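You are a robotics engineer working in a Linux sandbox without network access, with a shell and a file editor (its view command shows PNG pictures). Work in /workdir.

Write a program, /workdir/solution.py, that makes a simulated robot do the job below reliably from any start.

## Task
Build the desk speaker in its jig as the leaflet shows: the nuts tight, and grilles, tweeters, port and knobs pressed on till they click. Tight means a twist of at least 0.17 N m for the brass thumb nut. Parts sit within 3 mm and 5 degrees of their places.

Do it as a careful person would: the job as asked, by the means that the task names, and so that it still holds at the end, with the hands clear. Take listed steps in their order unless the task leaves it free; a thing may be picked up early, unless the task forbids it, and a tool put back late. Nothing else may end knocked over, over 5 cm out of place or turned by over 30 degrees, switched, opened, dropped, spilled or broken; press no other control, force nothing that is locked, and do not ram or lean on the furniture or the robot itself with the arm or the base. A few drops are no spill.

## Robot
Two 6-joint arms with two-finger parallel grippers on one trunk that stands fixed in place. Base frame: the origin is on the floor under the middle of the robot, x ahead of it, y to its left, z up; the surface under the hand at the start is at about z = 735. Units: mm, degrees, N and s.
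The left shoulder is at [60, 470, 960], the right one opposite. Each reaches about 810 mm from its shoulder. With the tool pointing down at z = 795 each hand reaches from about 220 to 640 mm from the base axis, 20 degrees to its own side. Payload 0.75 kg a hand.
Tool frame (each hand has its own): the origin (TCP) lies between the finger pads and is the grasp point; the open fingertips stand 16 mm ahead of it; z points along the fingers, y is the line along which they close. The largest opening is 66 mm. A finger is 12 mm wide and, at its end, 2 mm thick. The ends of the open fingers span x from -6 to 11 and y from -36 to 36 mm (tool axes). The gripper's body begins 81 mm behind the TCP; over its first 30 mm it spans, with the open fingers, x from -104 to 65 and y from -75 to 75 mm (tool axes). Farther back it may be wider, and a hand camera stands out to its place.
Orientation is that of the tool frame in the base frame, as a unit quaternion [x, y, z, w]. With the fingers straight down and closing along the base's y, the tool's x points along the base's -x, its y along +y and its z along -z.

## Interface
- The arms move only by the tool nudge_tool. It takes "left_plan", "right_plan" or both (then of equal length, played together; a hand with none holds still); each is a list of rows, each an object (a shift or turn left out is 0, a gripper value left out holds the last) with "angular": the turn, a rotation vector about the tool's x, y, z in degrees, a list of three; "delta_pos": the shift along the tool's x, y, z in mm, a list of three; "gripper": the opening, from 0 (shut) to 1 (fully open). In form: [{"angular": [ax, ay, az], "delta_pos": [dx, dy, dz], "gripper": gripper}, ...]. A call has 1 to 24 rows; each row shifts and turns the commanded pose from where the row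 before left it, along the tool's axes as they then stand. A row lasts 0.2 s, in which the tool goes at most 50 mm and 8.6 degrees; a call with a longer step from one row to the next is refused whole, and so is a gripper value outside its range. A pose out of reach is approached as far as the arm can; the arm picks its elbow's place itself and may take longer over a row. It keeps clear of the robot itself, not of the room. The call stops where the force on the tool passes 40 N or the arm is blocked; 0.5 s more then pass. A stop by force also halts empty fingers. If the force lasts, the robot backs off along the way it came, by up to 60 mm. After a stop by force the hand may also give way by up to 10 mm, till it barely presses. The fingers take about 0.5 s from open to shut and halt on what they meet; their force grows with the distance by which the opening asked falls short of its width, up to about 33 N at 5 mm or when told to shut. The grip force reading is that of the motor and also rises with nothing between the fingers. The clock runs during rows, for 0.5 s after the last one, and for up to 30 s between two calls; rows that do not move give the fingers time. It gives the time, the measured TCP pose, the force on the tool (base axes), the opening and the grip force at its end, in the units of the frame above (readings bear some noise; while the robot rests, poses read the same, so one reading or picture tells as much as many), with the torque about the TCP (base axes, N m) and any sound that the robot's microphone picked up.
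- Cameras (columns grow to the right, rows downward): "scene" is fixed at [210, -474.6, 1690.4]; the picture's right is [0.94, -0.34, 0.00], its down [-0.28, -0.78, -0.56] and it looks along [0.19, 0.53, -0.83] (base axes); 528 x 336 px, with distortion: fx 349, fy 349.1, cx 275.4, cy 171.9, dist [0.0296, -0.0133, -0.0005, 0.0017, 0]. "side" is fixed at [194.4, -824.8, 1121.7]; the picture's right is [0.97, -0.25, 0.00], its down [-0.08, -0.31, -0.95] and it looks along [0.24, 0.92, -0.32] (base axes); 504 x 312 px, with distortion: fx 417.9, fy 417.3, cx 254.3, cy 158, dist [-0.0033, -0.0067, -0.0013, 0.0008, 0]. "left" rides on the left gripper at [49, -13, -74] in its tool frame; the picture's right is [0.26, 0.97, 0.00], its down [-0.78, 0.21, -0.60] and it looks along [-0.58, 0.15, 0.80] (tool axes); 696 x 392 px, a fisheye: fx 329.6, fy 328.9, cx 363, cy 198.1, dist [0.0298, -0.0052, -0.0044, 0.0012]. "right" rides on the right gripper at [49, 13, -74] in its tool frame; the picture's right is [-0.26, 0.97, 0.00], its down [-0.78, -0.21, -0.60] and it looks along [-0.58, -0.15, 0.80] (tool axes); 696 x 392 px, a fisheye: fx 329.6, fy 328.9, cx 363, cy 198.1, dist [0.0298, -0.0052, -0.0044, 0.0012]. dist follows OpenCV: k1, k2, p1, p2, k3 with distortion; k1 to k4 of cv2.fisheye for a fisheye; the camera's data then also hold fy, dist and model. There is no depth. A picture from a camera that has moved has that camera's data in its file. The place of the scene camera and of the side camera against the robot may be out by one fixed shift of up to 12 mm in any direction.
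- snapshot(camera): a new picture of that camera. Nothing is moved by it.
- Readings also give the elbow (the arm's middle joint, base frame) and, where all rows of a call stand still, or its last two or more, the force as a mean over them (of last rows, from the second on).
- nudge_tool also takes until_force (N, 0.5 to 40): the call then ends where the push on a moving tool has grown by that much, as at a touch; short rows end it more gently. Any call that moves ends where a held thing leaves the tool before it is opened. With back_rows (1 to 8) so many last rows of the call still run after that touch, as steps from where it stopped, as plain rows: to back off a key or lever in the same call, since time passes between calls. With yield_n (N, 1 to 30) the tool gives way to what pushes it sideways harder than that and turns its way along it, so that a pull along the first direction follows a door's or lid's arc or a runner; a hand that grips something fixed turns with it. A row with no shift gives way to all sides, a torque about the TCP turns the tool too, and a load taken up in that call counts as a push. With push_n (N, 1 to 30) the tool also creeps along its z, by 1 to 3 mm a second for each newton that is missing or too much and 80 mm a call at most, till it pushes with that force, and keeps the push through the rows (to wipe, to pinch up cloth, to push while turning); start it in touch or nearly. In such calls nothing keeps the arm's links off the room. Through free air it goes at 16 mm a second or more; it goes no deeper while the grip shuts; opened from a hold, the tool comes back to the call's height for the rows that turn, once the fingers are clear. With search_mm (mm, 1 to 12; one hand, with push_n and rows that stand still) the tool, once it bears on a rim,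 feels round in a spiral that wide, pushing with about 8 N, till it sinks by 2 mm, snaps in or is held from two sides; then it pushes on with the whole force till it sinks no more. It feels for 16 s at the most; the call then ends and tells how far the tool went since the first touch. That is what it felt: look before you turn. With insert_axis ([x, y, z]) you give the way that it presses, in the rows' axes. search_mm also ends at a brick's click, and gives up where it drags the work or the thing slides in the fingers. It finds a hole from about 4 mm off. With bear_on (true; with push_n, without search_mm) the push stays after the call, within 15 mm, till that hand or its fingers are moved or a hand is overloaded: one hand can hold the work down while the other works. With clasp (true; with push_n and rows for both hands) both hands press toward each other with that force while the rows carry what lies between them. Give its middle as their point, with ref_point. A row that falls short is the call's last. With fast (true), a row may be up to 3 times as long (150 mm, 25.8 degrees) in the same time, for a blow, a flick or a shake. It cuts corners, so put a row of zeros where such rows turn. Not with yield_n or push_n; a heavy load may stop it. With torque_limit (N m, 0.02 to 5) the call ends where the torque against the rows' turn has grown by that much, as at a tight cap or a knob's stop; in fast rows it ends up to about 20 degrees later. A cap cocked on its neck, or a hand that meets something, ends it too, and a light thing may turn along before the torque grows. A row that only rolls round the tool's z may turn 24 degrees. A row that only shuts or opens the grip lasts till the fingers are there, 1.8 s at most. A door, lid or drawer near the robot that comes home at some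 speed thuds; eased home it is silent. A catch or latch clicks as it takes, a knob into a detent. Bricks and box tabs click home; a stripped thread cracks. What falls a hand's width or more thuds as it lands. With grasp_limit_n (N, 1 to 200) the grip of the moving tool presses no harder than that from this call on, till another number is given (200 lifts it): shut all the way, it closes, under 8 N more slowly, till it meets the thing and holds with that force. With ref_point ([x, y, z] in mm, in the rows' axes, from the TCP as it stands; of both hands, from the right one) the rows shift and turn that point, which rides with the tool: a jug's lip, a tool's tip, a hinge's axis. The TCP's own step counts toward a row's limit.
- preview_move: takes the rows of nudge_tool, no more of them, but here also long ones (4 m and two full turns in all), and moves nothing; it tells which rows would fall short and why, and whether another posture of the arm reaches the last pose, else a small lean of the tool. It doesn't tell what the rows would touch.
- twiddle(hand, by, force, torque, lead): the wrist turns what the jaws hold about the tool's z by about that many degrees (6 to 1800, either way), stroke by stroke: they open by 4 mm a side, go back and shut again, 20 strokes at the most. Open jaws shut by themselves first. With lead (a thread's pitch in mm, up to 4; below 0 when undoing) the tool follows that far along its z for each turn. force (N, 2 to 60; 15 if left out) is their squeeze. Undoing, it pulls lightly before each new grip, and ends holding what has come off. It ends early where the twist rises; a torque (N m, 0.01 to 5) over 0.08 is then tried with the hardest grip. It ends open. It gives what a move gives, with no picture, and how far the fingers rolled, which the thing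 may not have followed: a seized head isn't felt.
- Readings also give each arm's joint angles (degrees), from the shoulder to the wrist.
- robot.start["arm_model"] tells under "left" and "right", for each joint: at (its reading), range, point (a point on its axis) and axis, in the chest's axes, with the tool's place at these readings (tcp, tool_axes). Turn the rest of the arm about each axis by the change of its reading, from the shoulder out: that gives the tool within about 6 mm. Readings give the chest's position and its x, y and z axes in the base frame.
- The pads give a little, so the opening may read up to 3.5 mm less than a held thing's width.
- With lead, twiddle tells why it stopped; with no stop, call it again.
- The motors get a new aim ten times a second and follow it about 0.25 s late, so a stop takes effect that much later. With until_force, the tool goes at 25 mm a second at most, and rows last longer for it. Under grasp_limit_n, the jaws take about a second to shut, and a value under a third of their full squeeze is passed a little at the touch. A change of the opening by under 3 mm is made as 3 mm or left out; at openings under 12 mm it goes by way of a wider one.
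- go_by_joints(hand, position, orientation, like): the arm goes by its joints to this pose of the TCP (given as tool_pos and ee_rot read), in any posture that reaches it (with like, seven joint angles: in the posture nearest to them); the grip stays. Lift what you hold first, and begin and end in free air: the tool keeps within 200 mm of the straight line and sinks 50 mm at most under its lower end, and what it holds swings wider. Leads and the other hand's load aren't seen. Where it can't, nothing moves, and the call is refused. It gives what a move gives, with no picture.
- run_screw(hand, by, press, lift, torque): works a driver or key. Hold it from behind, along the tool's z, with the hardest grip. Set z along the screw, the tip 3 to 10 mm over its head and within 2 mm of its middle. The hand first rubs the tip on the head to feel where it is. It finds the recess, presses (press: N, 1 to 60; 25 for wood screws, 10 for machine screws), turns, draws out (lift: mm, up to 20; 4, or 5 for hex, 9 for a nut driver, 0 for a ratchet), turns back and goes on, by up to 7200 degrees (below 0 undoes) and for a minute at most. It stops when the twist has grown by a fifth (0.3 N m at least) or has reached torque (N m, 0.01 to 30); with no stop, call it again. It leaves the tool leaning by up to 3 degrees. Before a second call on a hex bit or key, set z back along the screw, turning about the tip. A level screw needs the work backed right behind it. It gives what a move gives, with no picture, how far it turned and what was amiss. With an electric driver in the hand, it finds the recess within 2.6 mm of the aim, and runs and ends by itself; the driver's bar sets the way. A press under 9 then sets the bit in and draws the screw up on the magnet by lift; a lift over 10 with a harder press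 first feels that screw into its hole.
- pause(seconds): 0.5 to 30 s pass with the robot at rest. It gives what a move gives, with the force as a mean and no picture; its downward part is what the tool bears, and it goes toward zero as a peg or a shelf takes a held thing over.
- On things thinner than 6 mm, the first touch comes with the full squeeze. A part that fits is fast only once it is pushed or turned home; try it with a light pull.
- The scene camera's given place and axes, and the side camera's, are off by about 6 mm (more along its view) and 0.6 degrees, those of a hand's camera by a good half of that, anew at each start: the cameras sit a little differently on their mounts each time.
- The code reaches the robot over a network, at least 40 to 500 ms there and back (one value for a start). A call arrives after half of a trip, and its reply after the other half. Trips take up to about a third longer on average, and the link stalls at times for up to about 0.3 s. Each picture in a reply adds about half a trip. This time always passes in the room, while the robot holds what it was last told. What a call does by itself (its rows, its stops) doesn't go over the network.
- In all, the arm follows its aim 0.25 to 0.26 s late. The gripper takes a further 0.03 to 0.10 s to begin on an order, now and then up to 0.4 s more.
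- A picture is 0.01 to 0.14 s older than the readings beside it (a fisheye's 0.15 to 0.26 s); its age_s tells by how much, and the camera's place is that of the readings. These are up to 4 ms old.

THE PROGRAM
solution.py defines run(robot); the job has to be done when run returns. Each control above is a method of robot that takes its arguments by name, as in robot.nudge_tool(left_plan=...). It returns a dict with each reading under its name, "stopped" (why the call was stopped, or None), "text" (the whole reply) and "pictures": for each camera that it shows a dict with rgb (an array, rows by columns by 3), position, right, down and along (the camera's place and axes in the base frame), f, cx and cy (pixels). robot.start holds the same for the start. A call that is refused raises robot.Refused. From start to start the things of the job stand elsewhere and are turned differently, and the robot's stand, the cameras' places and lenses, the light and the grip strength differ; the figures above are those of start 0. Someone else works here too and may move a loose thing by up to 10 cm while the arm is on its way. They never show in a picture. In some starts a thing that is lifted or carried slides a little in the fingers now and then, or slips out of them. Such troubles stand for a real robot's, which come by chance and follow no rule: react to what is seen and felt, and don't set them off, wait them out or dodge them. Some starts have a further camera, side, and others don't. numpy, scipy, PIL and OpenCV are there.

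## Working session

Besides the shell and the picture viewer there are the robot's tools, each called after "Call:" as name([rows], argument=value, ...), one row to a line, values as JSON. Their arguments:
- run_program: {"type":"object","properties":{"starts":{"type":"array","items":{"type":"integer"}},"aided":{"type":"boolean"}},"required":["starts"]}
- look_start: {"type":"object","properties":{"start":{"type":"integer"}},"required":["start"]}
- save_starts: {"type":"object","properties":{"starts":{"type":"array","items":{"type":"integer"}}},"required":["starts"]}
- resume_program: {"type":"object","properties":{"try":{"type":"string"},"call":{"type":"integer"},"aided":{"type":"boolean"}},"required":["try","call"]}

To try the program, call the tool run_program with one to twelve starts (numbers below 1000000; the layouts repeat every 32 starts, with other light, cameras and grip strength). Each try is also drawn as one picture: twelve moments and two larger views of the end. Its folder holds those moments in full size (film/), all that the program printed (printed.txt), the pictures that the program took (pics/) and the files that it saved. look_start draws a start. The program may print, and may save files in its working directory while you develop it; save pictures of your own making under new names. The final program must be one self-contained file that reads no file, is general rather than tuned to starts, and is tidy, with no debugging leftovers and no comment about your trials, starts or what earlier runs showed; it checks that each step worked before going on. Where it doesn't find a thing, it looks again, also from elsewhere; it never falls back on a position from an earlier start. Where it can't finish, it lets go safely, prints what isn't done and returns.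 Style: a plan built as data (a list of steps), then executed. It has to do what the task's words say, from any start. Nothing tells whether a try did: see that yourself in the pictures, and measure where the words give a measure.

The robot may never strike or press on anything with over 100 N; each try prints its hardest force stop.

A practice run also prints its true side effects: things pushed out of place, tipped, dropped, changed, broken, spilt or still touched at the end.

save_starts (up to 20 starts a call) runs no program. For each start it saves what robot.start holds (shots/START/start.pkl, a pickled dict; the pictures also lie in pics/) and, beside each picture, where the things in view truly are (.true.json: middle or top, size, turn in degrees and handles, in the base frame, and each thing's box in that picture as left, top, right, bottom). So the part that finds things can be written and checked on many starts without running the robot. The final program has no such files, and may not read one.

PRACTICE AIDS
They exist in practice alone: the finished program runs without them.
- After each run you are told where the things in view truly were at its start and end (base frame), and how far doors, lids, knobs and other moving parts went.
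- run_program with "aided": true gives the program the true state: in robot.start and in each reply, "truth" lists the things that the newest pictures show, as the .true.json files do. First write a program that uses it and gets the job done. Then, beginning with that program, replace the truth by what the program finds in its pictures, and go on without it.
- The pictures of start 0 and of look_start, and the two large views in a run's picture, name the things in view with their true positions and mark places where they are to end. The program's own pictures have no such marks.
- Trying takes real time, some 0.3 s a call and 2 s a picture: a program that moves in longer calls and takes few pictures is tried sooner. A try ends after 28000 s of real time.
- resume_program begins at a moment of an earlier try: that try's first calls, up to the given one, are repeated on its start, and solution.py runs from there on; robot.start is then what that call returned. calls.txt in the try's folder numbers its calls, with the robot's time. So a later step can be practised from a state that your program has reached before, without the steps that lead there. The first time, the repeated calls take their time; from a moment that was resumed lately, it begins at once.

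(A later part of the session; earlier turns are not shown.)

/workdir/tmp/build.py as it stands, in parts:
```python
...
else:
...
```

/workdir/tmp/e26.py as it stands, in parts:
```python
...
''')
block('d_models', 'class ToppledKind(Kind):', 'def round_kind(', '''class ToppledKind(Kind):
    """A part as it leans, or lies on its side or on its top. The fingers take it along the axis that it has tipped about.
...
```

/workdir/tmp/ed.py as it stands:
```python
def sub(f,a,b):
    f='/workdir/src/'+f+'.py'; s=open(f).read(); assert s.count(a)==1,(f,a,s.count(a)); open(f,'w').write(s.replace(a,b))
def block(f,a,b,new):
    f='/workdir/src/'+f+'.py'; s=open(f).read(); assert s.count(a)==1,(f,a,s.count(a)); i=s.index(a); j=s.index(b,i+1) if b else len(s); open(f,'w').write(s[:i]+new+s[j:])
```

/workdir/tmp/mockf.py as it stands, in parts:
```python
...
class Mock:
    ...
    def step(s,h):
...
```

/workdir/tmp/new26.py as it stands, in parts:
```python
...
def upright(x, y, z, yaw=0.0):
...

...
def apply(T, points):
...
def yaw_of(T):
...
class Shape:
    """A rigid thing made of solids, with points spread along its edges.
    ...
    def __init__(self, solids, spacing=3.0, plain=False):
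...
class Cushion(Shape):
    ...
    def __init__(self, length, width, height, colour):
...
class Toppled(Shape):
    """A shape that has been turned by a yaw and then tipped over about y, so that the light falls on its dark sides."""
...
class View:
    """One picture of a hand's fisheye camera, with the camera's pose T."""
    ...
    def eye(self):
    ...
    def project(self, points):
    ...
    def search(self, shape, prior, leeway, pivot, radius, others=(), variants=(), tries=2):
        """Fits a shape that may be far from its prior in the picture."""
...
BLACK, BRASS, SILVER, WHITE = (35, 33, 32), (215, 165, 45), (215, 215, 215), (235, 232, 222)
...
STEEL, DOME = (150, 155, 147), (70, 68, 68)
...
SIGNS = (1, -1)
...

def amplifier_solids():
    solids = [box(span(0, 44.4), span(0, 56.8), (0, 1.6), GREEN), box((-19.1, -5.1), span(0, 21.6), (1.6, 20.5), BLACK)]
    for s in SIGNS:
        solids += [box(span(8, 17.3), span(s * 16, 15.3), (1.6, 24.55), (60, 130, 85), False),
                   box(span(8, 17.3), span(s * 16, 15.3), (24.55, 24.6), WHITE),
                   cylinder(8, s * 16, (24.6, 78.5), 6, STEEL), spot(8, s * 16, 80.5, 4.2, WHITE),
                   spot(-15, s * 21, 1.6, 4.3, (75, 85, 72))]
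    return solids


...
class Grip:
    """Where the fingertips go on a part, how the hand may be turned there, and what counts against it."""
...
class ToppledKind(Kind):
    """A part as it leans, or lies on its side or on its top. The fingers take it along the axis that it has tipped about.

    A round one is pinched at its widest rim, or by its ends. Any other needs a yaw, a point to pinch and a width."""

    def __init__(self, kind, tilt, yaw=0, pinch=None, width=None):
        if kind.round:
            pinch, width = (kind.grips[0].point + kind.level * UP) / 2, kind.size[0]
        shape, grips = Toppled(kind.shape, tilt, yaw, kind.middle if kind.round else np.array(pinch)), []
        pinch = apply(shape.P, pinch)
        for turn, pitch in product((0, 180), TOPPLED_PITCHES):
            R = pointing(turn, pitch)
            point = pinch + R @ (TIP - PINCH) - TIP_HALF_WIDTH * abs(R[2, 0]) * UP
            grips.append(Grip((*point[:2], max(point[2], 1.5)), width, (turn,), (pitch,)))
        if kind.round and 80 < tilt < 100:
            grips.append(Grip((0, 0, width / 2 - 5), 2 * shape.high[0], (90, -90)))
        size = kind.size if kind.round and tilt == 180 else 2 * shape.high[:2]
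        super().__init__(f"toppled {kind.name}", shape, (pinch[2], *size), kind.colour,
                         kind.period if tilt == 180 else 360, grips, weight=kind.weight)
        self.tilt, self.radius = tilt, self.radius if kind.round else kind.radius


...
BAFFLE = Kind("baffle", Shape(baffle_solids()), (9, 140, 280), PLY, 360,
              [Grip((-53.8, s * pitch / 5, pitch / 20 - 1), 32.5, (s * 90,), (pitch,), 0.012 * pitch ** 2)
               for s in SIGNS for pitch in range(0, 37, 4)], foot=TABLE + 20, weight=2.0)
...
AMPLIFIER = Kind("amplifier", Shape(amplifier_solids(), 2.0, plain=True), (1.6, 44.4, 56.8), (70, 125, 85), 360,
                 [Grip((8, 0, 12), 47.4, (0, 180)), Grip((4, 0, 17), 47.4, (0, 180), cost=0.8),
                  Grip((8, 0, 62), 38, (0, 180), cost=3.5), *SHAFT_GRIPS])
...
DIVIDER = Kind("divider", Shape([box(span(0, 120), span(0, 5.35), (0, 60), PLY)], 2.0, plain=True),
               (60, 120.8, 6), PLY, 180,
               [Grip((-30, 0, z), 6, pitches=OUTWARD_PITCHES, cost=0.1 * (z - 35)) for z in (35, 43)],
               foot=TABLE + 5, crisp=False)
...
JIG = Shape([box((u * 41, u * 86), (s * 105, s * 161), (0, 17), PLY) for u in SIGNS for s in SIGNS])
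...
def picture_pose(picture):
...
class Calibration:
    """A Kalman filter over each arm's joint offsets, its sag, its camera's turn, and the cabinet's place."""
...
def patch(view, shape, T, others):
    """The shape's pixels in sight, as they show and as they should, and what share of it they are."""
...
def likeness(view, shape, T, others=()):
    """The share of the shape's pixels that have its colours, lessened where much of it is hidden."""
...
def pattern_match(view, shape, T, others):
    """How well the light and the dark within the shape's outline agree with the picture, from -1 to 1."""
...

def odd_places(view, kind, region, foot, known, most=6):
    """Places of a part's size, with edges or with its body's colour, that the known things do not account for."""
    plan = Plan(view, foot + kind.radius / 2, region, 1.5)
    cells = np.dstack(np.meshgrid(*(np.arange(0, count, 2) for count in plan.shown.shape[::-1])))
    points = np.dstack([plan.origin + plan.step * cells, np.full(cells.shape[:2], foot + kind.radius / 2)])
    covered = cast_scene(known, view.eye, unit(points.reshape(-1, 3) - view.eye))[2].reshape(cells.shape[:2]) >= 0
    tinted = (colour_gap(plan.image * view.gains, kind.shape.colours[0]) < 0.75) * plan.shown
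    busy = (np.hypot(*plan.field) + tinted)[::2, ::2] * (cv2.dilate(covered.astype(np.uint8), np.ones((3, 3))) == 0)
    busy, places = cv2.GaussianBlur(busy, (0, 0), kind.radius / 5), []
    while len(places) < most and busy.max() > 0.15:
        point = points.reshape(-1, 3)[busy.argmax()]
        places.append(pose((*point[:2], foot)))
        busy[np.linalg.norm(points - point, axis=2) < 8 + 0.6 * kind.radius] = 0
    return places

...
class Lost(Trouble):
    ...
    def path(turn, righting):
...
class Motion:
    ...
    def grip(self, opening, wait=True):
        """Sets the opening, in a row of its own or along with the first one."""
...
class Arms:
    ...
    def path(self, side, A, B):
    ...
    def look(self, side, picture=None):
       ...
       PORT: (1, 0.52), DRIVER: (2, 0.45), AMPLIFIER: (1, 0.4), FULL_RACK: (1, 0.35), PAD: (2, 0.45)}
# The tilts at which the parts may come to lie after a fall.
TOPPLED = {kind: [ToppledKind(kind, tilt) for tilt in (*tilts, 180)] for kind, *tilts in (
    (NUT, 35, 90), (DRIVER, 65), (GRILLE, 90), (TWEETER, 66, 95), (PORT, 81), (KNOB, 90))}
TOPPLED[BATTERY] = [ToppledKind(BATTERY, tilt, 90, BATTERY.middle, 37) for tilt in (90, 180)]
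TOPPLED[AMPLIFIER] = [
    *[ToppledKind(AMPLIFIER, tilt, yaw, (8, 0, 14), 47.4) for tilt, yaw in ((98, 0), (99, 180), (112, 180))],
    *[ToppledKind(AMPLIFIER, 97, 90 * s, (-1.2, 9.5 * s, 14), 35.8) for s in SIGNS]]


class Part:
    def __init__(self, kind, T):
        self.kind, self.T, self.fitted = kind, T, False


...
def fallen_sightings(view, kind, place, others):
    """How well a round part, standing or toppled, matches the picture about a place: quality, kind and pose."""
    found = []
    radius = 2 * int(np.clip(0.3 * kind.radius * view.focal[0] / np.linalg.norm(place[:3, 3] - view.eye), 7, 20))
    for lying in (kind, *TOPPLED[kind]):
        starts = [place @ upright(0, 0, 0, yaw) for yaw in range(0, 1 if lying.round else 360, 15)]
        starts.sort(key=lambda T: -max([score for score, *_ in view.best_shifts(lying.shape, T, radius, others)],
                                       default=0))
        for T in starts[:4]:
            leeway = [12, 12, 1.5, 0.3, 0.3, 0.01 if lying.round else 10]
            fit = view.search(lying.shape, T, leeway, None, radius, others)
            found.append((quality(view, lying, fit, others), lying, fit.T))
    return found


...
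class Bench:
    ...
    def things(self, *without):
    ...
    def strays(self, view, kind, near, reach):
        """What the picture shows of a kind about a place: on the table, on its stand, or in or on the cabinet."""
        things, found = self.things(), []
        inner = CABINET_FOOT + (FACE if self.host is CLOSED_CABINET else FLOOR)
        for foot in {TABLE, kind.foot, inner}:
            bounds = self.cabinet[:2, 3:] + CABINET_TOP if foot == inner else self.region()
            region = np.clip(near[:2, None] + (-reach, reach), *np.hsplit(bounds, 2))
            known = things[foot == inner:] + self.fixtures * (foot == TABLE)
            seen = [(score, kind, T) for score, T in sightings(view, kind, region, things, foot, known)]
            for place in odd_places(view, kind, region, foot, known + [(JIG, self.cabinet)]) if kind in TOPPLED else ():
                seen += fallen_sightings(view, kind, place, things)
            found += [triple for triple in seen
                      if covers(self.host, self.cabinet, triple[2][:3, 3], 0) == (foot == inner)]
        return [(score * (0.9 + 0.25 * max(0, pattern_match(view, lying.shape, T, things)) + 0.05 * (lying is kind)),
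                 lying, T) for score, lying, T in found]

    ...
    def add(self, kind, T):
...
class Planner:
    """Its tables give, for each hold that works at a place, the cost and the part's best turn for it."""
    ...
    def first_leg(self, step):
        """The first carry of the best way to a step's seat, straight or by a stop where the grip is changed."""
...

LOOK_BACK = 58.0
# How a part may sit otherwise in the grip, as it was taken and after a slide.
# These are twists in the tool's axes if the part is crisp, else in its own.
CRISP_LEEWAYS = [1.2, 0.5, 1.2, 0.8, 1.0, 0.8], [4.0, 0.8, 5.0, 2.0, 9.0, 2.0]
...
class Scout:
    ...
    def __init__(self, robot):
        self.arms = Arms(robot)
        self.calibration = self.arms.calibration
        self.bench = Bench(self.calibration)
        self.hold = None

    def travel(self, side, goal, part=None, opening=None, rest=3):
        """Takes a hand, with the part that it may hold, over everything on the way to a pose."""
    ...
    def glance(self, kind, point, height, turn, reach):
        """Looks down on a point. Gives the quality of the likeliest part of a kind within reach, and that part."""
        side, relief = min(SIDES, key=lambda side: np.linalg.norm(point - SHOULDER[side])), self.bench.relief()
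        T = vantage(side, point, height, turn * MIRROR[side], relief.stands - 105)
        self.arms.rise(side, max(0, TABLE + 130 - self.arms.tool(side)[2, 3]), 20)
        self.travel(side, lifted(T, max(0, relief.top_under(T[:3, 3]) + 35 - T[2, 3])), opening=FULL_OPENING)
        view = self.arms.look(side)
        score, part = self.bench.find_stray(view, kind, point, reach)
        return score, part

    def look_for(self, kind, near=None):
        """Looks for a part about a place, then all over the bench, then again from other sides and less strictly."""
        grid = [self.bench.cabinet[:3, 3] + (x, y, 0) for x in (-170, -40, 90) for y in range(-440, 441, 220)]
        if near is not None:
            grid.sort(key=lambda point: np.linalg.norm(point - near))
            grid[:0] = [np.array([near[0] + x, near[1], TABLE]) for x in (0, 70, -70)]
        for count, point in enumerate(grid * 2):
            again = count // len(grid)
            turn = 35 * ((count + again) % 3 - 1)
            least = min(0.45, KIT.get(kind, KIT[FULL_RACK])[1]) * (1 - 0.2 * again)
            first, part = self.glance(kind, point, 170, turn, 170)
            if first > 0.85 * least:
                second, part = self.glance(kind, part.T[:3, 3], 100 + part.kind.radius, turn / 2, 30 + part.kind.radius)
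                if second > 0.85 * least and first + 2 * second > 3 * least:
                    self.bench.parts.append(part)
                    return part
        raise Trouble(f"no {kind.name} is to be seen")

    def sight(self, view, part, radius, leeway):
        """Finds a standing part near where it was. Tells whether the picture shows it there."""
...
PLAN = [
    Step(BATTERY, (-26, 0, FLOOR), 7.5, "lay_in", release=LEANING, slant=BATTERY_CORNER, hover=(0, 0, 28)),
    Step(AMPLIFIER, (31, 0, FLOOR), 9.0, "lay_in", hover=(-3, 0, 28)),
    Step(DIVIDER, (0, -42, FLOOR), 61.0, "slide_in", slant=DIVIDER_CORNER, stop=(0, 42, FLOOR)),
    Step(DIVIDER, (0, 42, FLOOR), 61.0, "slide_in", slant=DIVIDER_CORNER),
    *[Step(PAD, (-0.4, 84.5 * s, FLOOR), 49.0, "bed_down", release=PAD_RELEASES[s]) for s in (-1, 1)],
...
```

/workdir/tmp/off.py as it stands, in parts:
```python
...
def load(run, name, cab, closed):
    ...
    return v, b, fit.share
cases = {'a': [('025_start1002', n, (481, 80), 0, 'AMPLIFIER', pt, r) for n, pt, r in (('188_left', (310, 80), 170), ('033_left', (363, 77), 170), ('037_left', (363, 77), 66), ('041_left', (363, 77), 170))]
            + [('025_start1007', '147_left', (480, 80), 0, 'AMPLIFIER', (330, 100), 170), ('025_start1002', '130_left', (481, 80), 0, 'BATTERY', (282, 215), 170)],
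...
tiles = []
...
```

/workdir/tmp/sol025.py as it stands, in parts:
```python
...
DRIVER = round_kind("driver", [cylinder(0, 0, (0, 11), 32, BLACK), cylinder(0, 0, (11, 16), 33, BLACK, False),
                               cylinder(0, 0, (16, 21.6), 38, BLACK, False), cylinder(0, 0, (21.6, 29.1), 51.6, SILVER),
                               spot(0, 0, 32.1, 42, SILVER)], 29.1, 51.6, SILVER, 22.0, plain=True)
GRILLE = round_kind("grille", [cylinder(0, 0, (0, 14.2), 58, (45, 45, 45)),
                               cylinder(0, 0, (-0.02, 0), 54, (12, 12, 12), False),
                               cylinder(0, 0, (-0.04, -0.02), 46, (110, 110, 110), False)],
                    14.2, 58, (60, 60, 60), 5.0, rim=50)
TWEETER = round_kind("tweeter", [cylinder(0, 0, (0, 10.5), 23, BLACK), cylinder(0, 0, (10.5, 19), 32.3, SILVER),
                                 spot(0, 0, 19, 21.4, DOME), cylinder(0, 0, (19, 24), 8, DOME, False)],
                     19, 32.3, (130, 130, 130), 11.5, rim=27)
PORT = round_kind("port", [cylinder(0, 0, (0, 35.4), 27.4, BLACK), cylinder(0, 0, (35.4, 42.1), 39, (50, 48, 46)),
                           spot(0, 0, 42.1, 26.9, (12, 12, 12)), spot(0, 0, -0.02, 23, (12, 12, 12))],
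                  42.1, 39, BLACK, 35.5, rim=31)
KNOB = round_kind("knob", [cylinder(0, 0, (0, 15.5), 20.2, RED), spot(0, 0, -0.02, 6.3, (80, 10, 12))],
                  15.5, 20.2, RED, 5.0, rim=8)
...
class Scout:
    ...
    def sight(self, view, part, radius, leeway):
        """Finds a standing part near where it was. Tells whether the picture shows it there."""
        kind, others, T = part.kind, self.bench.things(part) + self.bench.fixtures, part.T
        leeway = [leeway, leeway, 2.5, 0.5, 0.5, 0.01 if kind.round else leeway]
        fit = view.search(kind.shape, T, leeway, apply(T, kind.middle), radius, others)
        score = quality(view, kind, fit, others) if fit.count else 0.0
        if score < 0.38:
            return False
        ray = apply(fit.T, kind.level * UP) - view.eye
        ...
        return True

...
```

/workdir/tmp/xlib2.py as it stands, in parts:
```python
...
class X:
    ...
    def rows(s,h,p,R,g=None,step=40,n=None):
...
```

```bash
cd /workdir/tmp; sed -n '1,/^cases = /p' off.py | sed '$d' > off2.py; cat >> off2.py <<'E'
import glob, os
kind = S.AMPLIFIER; tiles = []
for f in sorted(glob.glob('/workdir/runs/025_start1002/pics/*.png')):
    name = os.path.basename(f)[:-4]
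    if int(name[:3]) < 171: continue
    p = json.load(open(f[:-4] + '.json')); p['rgb'] = np.zeros((392, 696, 3), np.uint8)
    v = S.View(p, S.picture_pose(p)); u = v.project(np.array([[274., 125, 750]]))[0]
    if not (60 < u[0] < 640 and 10 < u[1] < 200) or np.linalg.norm(v.eye[:2] - (274, 125)) > 200: continue
    v, b, sh = load('025_start1002', name, S.upright(481, 80, S.CABINET_FOOT), 0)
    k = S.TOPPLED[kind][0]
    fits = [v.search(k.shape, S.upright(278, 142, 735, yaw), [12, 12, 1.5, .3, .3, 10], None, 28, b.things()) for yaw in (-130, -115, -100)]
    fit = max(fits, key=lambda f: f.share); T = fit.T
    seen, exp, ins = S.patch(v, k.shape, T, b.things())
    print(name, u.round(), f'share {fit.share:.2f} like {S.likeness(v, k.shape, T, b.things()):.2f} insight {ins:.2f} pat {S.pattern_match(v, k.shape, T, b.things()):.2f}', T[:3, 3].round(), round(S.yaw_of(T)))
    for c in np.unique(exp, axis=0): m = (exp == c).all(1); print('    ', c.round(), m.sum(), np.median(seen[m], 0).round())
    raw = cv2.resize(cv2.imread(f), None, fx=2, fy=2); im = raw.copy(); rows, _ = k.shape.seen(v, T); px = v.project(S.apply(T, rows[:, :3]))
    for q in px: cv2.circle(im, tuple(np.rint(2 * q + .5).astype(int).tolist()), 1, (255, 0, 255), -1)
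    tiles.append(np.vstack([cv2.getRectSubPix(i, (360, 300), tuple((2 * px.mean(0)).tolist())) for i in (raw, im)]))
cv2.imwrite('s.png', np.hstack(tiles[:5]))
E
timeout 60 python3 off2.py new26.py
```

```text
188_left [399.  38.] share 0.64 like 0.50 insight 1.00 pat 0.19 [282. 142. 735.] -115
     [11. 69. 30.] 9 [ 98. 212. 176.]
     [ 20. 125.  55.] 14 [ 57. 138. 110.]
     [33. 72. 47.] 47 [133. 150. 176.]
     [50. 50. 50.] 35 [ 76.  89. 107.]
     [75. 85. 72.] 1 [ 70. 201. 152.]
     [82. 85. 81.] 47 [140. 152. 171.]
     [90. 90. 90.] 2 [62. 71. 84.]
     [235. 232. 222.] 1 [ 83.  90. 102.]
256_left [294.  39.] share 0.61 like 0.63 insight 0.76 pat 0.57 [281. 140. 735.] -115
     [11. 69. 30.] 4 [33. 81. 67.]
     [ 20. 125.  55.] 9 [ 41. 164. 116.]
     [33. 72. 47.] 23 [110. 122. 141.]
     [50. 50. 50.] 29 [39. 47. 57.]
     [82. 85. 81.] 34 [127. 139. 157.]
275_left [123.  25.] share 0.66 like 0.85 insight 0.88 pat 0.12 [276. 143. 734.] -114
     [11. 69. 30.] 10 [ 53. 171. 121.]
     [ 20. 125.  55.] 109 [ 17. 123.  84.]
     [33. 72. 47.] 5 [ 99. 180. 151.]
     [50. 50. 50.] 28 [67. 75. 84.]
     [82. 85. 81.] 11 [139. 149. 164.]
```

View /workdir/tmp/s.png

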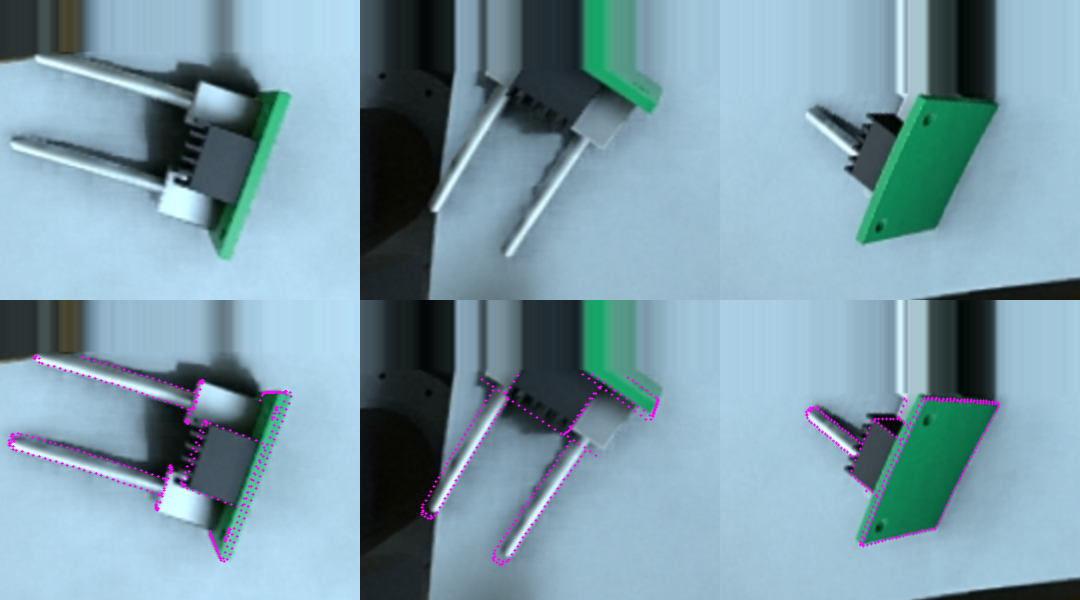

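```bash
cd /workdir/tmp; cat > e27.py <<'E'
exec(open('ed.py').read())
sub('d_models', '''def amplifier_solids():
''', '''def amplifier_solids(toppled=False):
    """The sides of its metal parts mirror the board while it stands, and the light once it has toppled."""
    pot, shaft = (WHITE, WHITE) if toppled else ((60, 130, 85), STEEL)
''')
sub('d_models', '(1.6, 24.55), (60, 130, 85), False),', '(1.6, 24.55), pot, toppled),')
sub('d_models', '(24.6, 78.5), 6, STEEL), spot', '(24.6, 78.5), 6, shaft), spot')
sub('d_models', '''    """A part as it leans, or lies on its side or on its top. The fingers take it along the axis that it has tipped about.
''', '''    """A part as it leans, or lies on its side or its top. The fingers close along the axis that it has tipped about.
''')
sub('d_models', '''    def __init__(self, kind, tilt, yaw=0, pinch=None, width=None):''', '''    def __init__(self, kind, tilt, yaw=0, pinch=None, width=None, shape=None):''')
sub('d_models', '''Toppled(kind.shape, tilt, yaw, kind.middle''', '''Toppled(shape or kind.shape, tilt, yaw, kind.middle''')
sub('d_models', '''        if kind.round and 80 < tilt < 100:
''', '''        if tilt < 45:
            grips.append(Grip((0, 0, pinch[2] - 4), width, range(15, 360, 30), cost=2.0))
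        elif kind.round and 80 < tilt < 100:
''')
block('h_bench', 'TOPPLED[AMPLIFIER] = [', 'class Part:', '''TOPPLED[AMPLIFIER] = [
    ToppledKind(AMPLIFIER, *lying, Shape(amplifier_solids(toppled=True), 2.5))
    for lying in (*[(tilt, yaw, (8, 0, 14), 47.4) for tilt, yaw in ((98, 0), (99, 180), (112, 180))],
                  *[(97, 90 * s, (-1.2, 9.5 * s, 14), 35.8) for s in SIGNS])]


''')
sub('h_bench', '''    """How well a round part, standing or toppled, matches''', '''    """How well a part, standing or toppled, matches''')
sub('h_bench', 'for T in starts[:4]:', 'for T in starts[:4 if kind.round else 2]:')
sub('h_bench', '''            for place in odd_places(view, kind, region, foot, known + [(JIG, self.cabinet)]) if kind in TOPPLED else ():
                seen += fallen_sightings(view, kind, place, things)
''', '''            if kind in TOPPLED and (kind.round or all(score < SURE_SIGHTING for score, *_ in seen)):
                for place in odd_places(view, kind, region, foot, known + [(JIG, self.cabinet)], 6 if kind.round else 3):
                    seen += fallen_sightings(view, kind, place, things)
''')
sub('h_bench', '# The tilts at which', 'SURE_SIGHTING = 0.5\n# The tilts at which')
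sub('f_find', 'def odd_places(view, kind, region, foot, known, most=6):', 'def odd_places(view, kind, region, foot, known, most):')
sub('j_move', 'LOOK_BACK = 58.0\n', 'LOOK_BACK = 58.0\nMOST_GLANCES = 70  # for lost parts, in the whole job\n')
sub('j_move', '''        self.hold = None

    def travel''', '''        self.hold, self.glances = None, 0

    def travel''')
sub('j_move', '''        view = self.arms.look(side)
        score, part = self.bench.find_stray''', '''        view, self.glances = self.arms.look(side), self.glances + 1
        score, part = self.bench.find_stray''')
sub('j_move', '''                    self.bench.parts.append(part)
                    return part
''', '''                    self.bench.parts.append(part)
                    return part
            if self.glances > MOST_GLANCES:
                break
''')
E
python3 e27.py && python3 build.py final >/dev/null && cp ../solution.py new26.py; cp sol025.py ../solution.py
sed -i "s/(('188_left', (310, 80), 170), ('033_left', (363, 77), 170), ('037_left', (363, 77), 66), ('041_left', (363, 77), 170))/(('188_left', (310, 80), 170), ('275_left', (280, 140), 66), ('033_left', (363, 77), 170), ('037_left', (363, 77), 66), ('041_left', (363, 77), 170))/" off.py
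cat > off3.py <<'E'
import sys, time, numpy as np, importlib.util
spec = importlib.util.spec_from_file_location('S', 'new26.py'); S = importlib.util.module_from_spec(spec); spec.loader.exec_module(S)
def bench(c, parts, closed=False):
    cal = S.Calibration(); cal.x[24:] = *c, 0; b = S.Bench(cal)
    b.add(S.FULL_RACK, S.upright(c[0] + 90, c[1] + 255, S.DIVIDER.foot, 90)); b.add(S.BAFFLE, S.upright(c[0] - 70, c[1] + 328, S.BAFFLE.foot, 0))
    if closed: b.host, b.parts = S.CLOSED_CABINET, []
    for k, x, y in parts: b.add(k, S.upright(x, y, 735))
    return b
def show(b, kind, x, y, yaw):
    part = S.Part(kind, S.upright(x, y, 735, yaw)); b.parts.append(part); t = time.time()
    leg = S.Planner(b, part).first_leg(S.PLAN[0]); b.parts.remove(part)
    if leg.hold is None: print(kind.name, kind.tilt, yaw, 'none'); return
    T = b.cabinet @ leg.step.seat; up = (T @ kind.shape.P)[:3, 2]
    print(kind.name, kind.tilt, yaw, f'cost {leg.cost:.1f}', leg.hold.side, 'pitch', leg.hold.pitch, 'w', leg.hold.grip.width, 'grip', leg.hold.grip.point.round(1), 'to', T[:3, 3].round(), 'left tilt', round(np.degrees(np.arccos(up[2]))), f'{time.time()-t:.1f}s', flush=True)
b = bench((481, 80), [(S.NUT, 288, -84), (S.NUT, 318, -151), (S.DRIVER, 435, -113)])
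for k in S.TOPPLED[S.AMPLIFIER]: show(b, k, 281, 141, -115)
for yaw in (0, 70, 160): show(b, S.TOPPLED[S.AMPLIFIER][0], 320, 100, yaw)
b = bench((480, 80), [(S.NUT, 323, 28), (S.NUT, 285, 97), (S.NUT, 373, -24), (S.AMPLIFIER, 360, 174), (S.DRIVER, 299, -199)])
show(b, S.TOPPLED[S.BATTERY][1], 616, 233, -48); show(b, S.TOPPLED[S.BATTERY][1], 320, -100, 20); show(b, S.TOPPLED[S.BATTERY][0], 320, -100, 20)
b = bench((479, 31), [(S.GRILLE, 316, -19), (S.NUT, 290, -198)], True)
for yaw in (0, 45, 90): show(b, S.TOPPLED[S.NUT][0], 578, 181, yaw)
E
export OMP_NUM_THREADS=1 OPENBLAS_NUM_THREADS=1; (timeout 65 python3 off.py new26.py a > off_a.txt 2>&1 &  timeout 65 python3 off3.py > off_b.txt 2>&1; wait); cat off_a.txt off_b.txt; python3 lint.py new26.py
```

```text
188_left amplifier cab 0.89 14.2s [(98, 0.35, [282.0, 142.0]), (97, 0.34, [268.0, 120.0]), (112, 0.27, [281.0, 141.0]), (99, 0.22, [280.0, 140.0]), (97, 0.21, [274.0, 138.0]), (0, 0.13, [283.0, 145.0])]
275_left amplifier cab 0.86 7.3s [(98, 0.62, [275.0, 144.0]), (99, 0.33, [274.0, 142.0]), (97, 0.29, [279.0, 143.0]), (112, 0.22, [267.0, 135.0]), (0, 0.13, [271.0, 132.0]), (97, 0.13, [313.0, 153.0])]
033_left amplifier cab 0.54 10.3s [(0, 0.59, [363.0, 85.0]), (97, 0.09, [543.0, 124.0]), (112, 0.07, [530.0, 131.0]), (98, 0.06, [532.0, 125.0]), (97, 0.06, [546.0, 128.0]), (99, 0.06, [537.0, 145.0])]
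037_left amplifier cab 0.80 7.9s [(0, 0.62, [364.0, 77.0]), (99, 0.09, [436.0, 89.0]), (97, 0.07, [428.0, 111.0]), (112, 0.07, [412.0, 66.0]), (98, 0.07, [423.0, 98.0]), (97, 0.03, [433.0, 112.0])]
041_left amplifier cab 0.35 18.8s [(0, 0.36, [364.0, 79.0]), (99, 0.2, [370.0, 82.0]), (112, 0.19, [368.0, 81.0]), (98, 0.18, [371.0, 83.0]), (97, 0.17, [372.0, 108.0]), (97, 0.16, [441.0, 113.0])]
toppled amplifier 98 -115 cost 6.8 left pitch 44 w 47.4 grip [-4.2  0.   4.5] to [285. 171. 751.] left tilt 16 0.2s
toppled amplifier 99 -115 cost 6.7 left pitch 44 w 47.4 grip [-4.2  0.  20.1] to [277. 184. 753.] left tilt 17 0.2s
toppled amplifier 112 -115 cost 6.7 left pitch 44 w 47.4 grip [-4.2  0.  22.6] to [276. 186. 758.] left tilt 30 0.3s
toppled amplifier 97 -115 cost 6.7 left pitch 44 w 35.8 grip [-4.2  0.  28.3] to [273. 191. 753.] left tilt 15 0.3s
toppled amplifier 97 -115 cost 6.7 left pitch 44 w 35.8 grip [-4.2  0.  28.3] to [273. 191. 753.] left tilt 15 0.2s
toppled amplifier 98 0 cost 10.2 left pitch -30 w 47.4 grip [-3.   0.   4.6] to [353. -40. 750.] left tilt 24 0.2s
toppled amplifier 98 70 cost 9.8 left pitch 34 w 47.4 grip [-3.4  0.   4.6] to [285. 170. 750.] left tilt 26 0.2s
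toppled amplifier 98 160 cost 7.3 left pitch 44 w 47.4 grip [-4.2  0.   4.5] to [285. 171. 751.] left tilt 16 0.2s
toppled battery 180 -48 cost 21.4 left pitch -10 w 37 grip [-1.   0.   2.5] to [ 311. -107.  760.] left tilt 126 0.1s
toppled battery 180 20 cost 7.5 right pitch 44 w 37 grip [-4.2  0.   1.5] to [ 315. -109.  766.] left tilt 98 0.1s
toppled battery 90 20 cost 10.0 right pitch 34 w 37 grip [-3.4  0.  23.8] to [ 315. -130.  743.] left tilt 18 0.1s
toppled nut 35 0 cost 8.7 left pitch 8 w 24.5 grip [0.  0.  6.7] to [287. -84. 734.] left tilt 8 0.1s
toppled nut 35 45 cost 10.9 left pitch 8 w 24.5 grip [0.  0.  6.7] to [368.  22. 734.] left tilt 8 0.1s
toppled nut 35 90 cost 18.8 left pitch 8 w 24.5 grip [0.  0.  6.7] to [289. -80. 735.] left tilt 35 0.1s
unused arg seen view 687
unused arg seen T 687
unused arg seen others 687
unused arg seen most 687
long 1426 121
```

```bash
cd /workdir/tmp; cat > e28.py <<'E'
exec(open('ed.py').read())
sub('j_move', '        if score < 0.38:\n', '        if score < (0.3 if kind.tilt else 0.38):\n')
sub('h_bench', '''                for place in odd_places(view, kind, region, foot, known + [(JIG, self.cabinet)], 6 if kind.round else 3):
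''', '''                for place in odd_places(view, kind, region, foot, known + [(JIG, self.cabinet)], 3 + 3 * kind.round):
''')
E
python3 e28.py && python3 build.py final >/dev/null && cp ../solution.py sol026.py; python3 lint.py ../solution.py; diff sol025.py sol026.py | grep -c '^[<>]'; grep -n -c trace ../solution.py
cat > same.py <<'E'
import numpy as np, importlib.util
def load(f):
    spec = importlib.util.spec_from_file_location('S', f); S = importlib.util.module_from_spec(spec); spec.loader.exec_module(S); return S
A, B = load('sol025.py'), load('sol026.py')
for name in 'NUT DRIVER GRILLE TWEETER PORT KNOB'.split():
    for a in A.TOPPLED[getattr(A, name)]:
        b = next(k for k in B.TOPPLED[getattr(B, name)] if k.tilt == a.tilt)
        assert np.allclose(a.shape.P, b.shape.P) and np.allclose(a.size, b.size) and a.period == b.period and a.radius == b.radius and a.round == b.round and len(a.grips) == len(b.grips), (name, a.tilt)
        assert all(np.allclose(g.point, h.point) and g.turns == h.turns and g.width == h.width for g, h in zip(a.grips, b.grips))
assert np.allclose(A.AMPLIFIER.shape.rigid_edges, B.AMPLIFIER.shape.rigid_edges) and np.allclose(A.AMPLIFIER.shape.colours, B.AMPLIFIER.shape.colours)
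print('unchanged')
E
export OMP_NUM_THREADS=1 OPENBLAS_NUM_THREADS=1; (python3 same.py; timeout 40 python3 off.py sol026.py b 2>&1 | cut -c1-110 | head -3) & timeout 45 python3 mockf.py 8 0 2>&1 | tail -5; wait; cp -r ../src ../src_026; cmp sol026.py ../solution.py
```

```text
unused arg seen view 687
unused arg seen T 687
unused arg seen others 687
unused arg seen most 687
78
0
unchanged
092_left battery cab 0.84 4.0s [(180, 0.78, [616.0, 233.0]), (0, 0.29, [615.0, 234.0]), (90, 0.26, [601.0, 249
095_left battery cab 0.86 2.3s [(180, 0.67, [615.0, 234.0]), (0, 0.27, [615.0, 234.0]), (90, 0.21, [596.0, 241
102_left battery cab 0.86 2.3s [(180, 0.78, [615.0, 234.0]), (0, 0.33, [615.0, 234.0]), (90, 0.23, [592.0, 244
```

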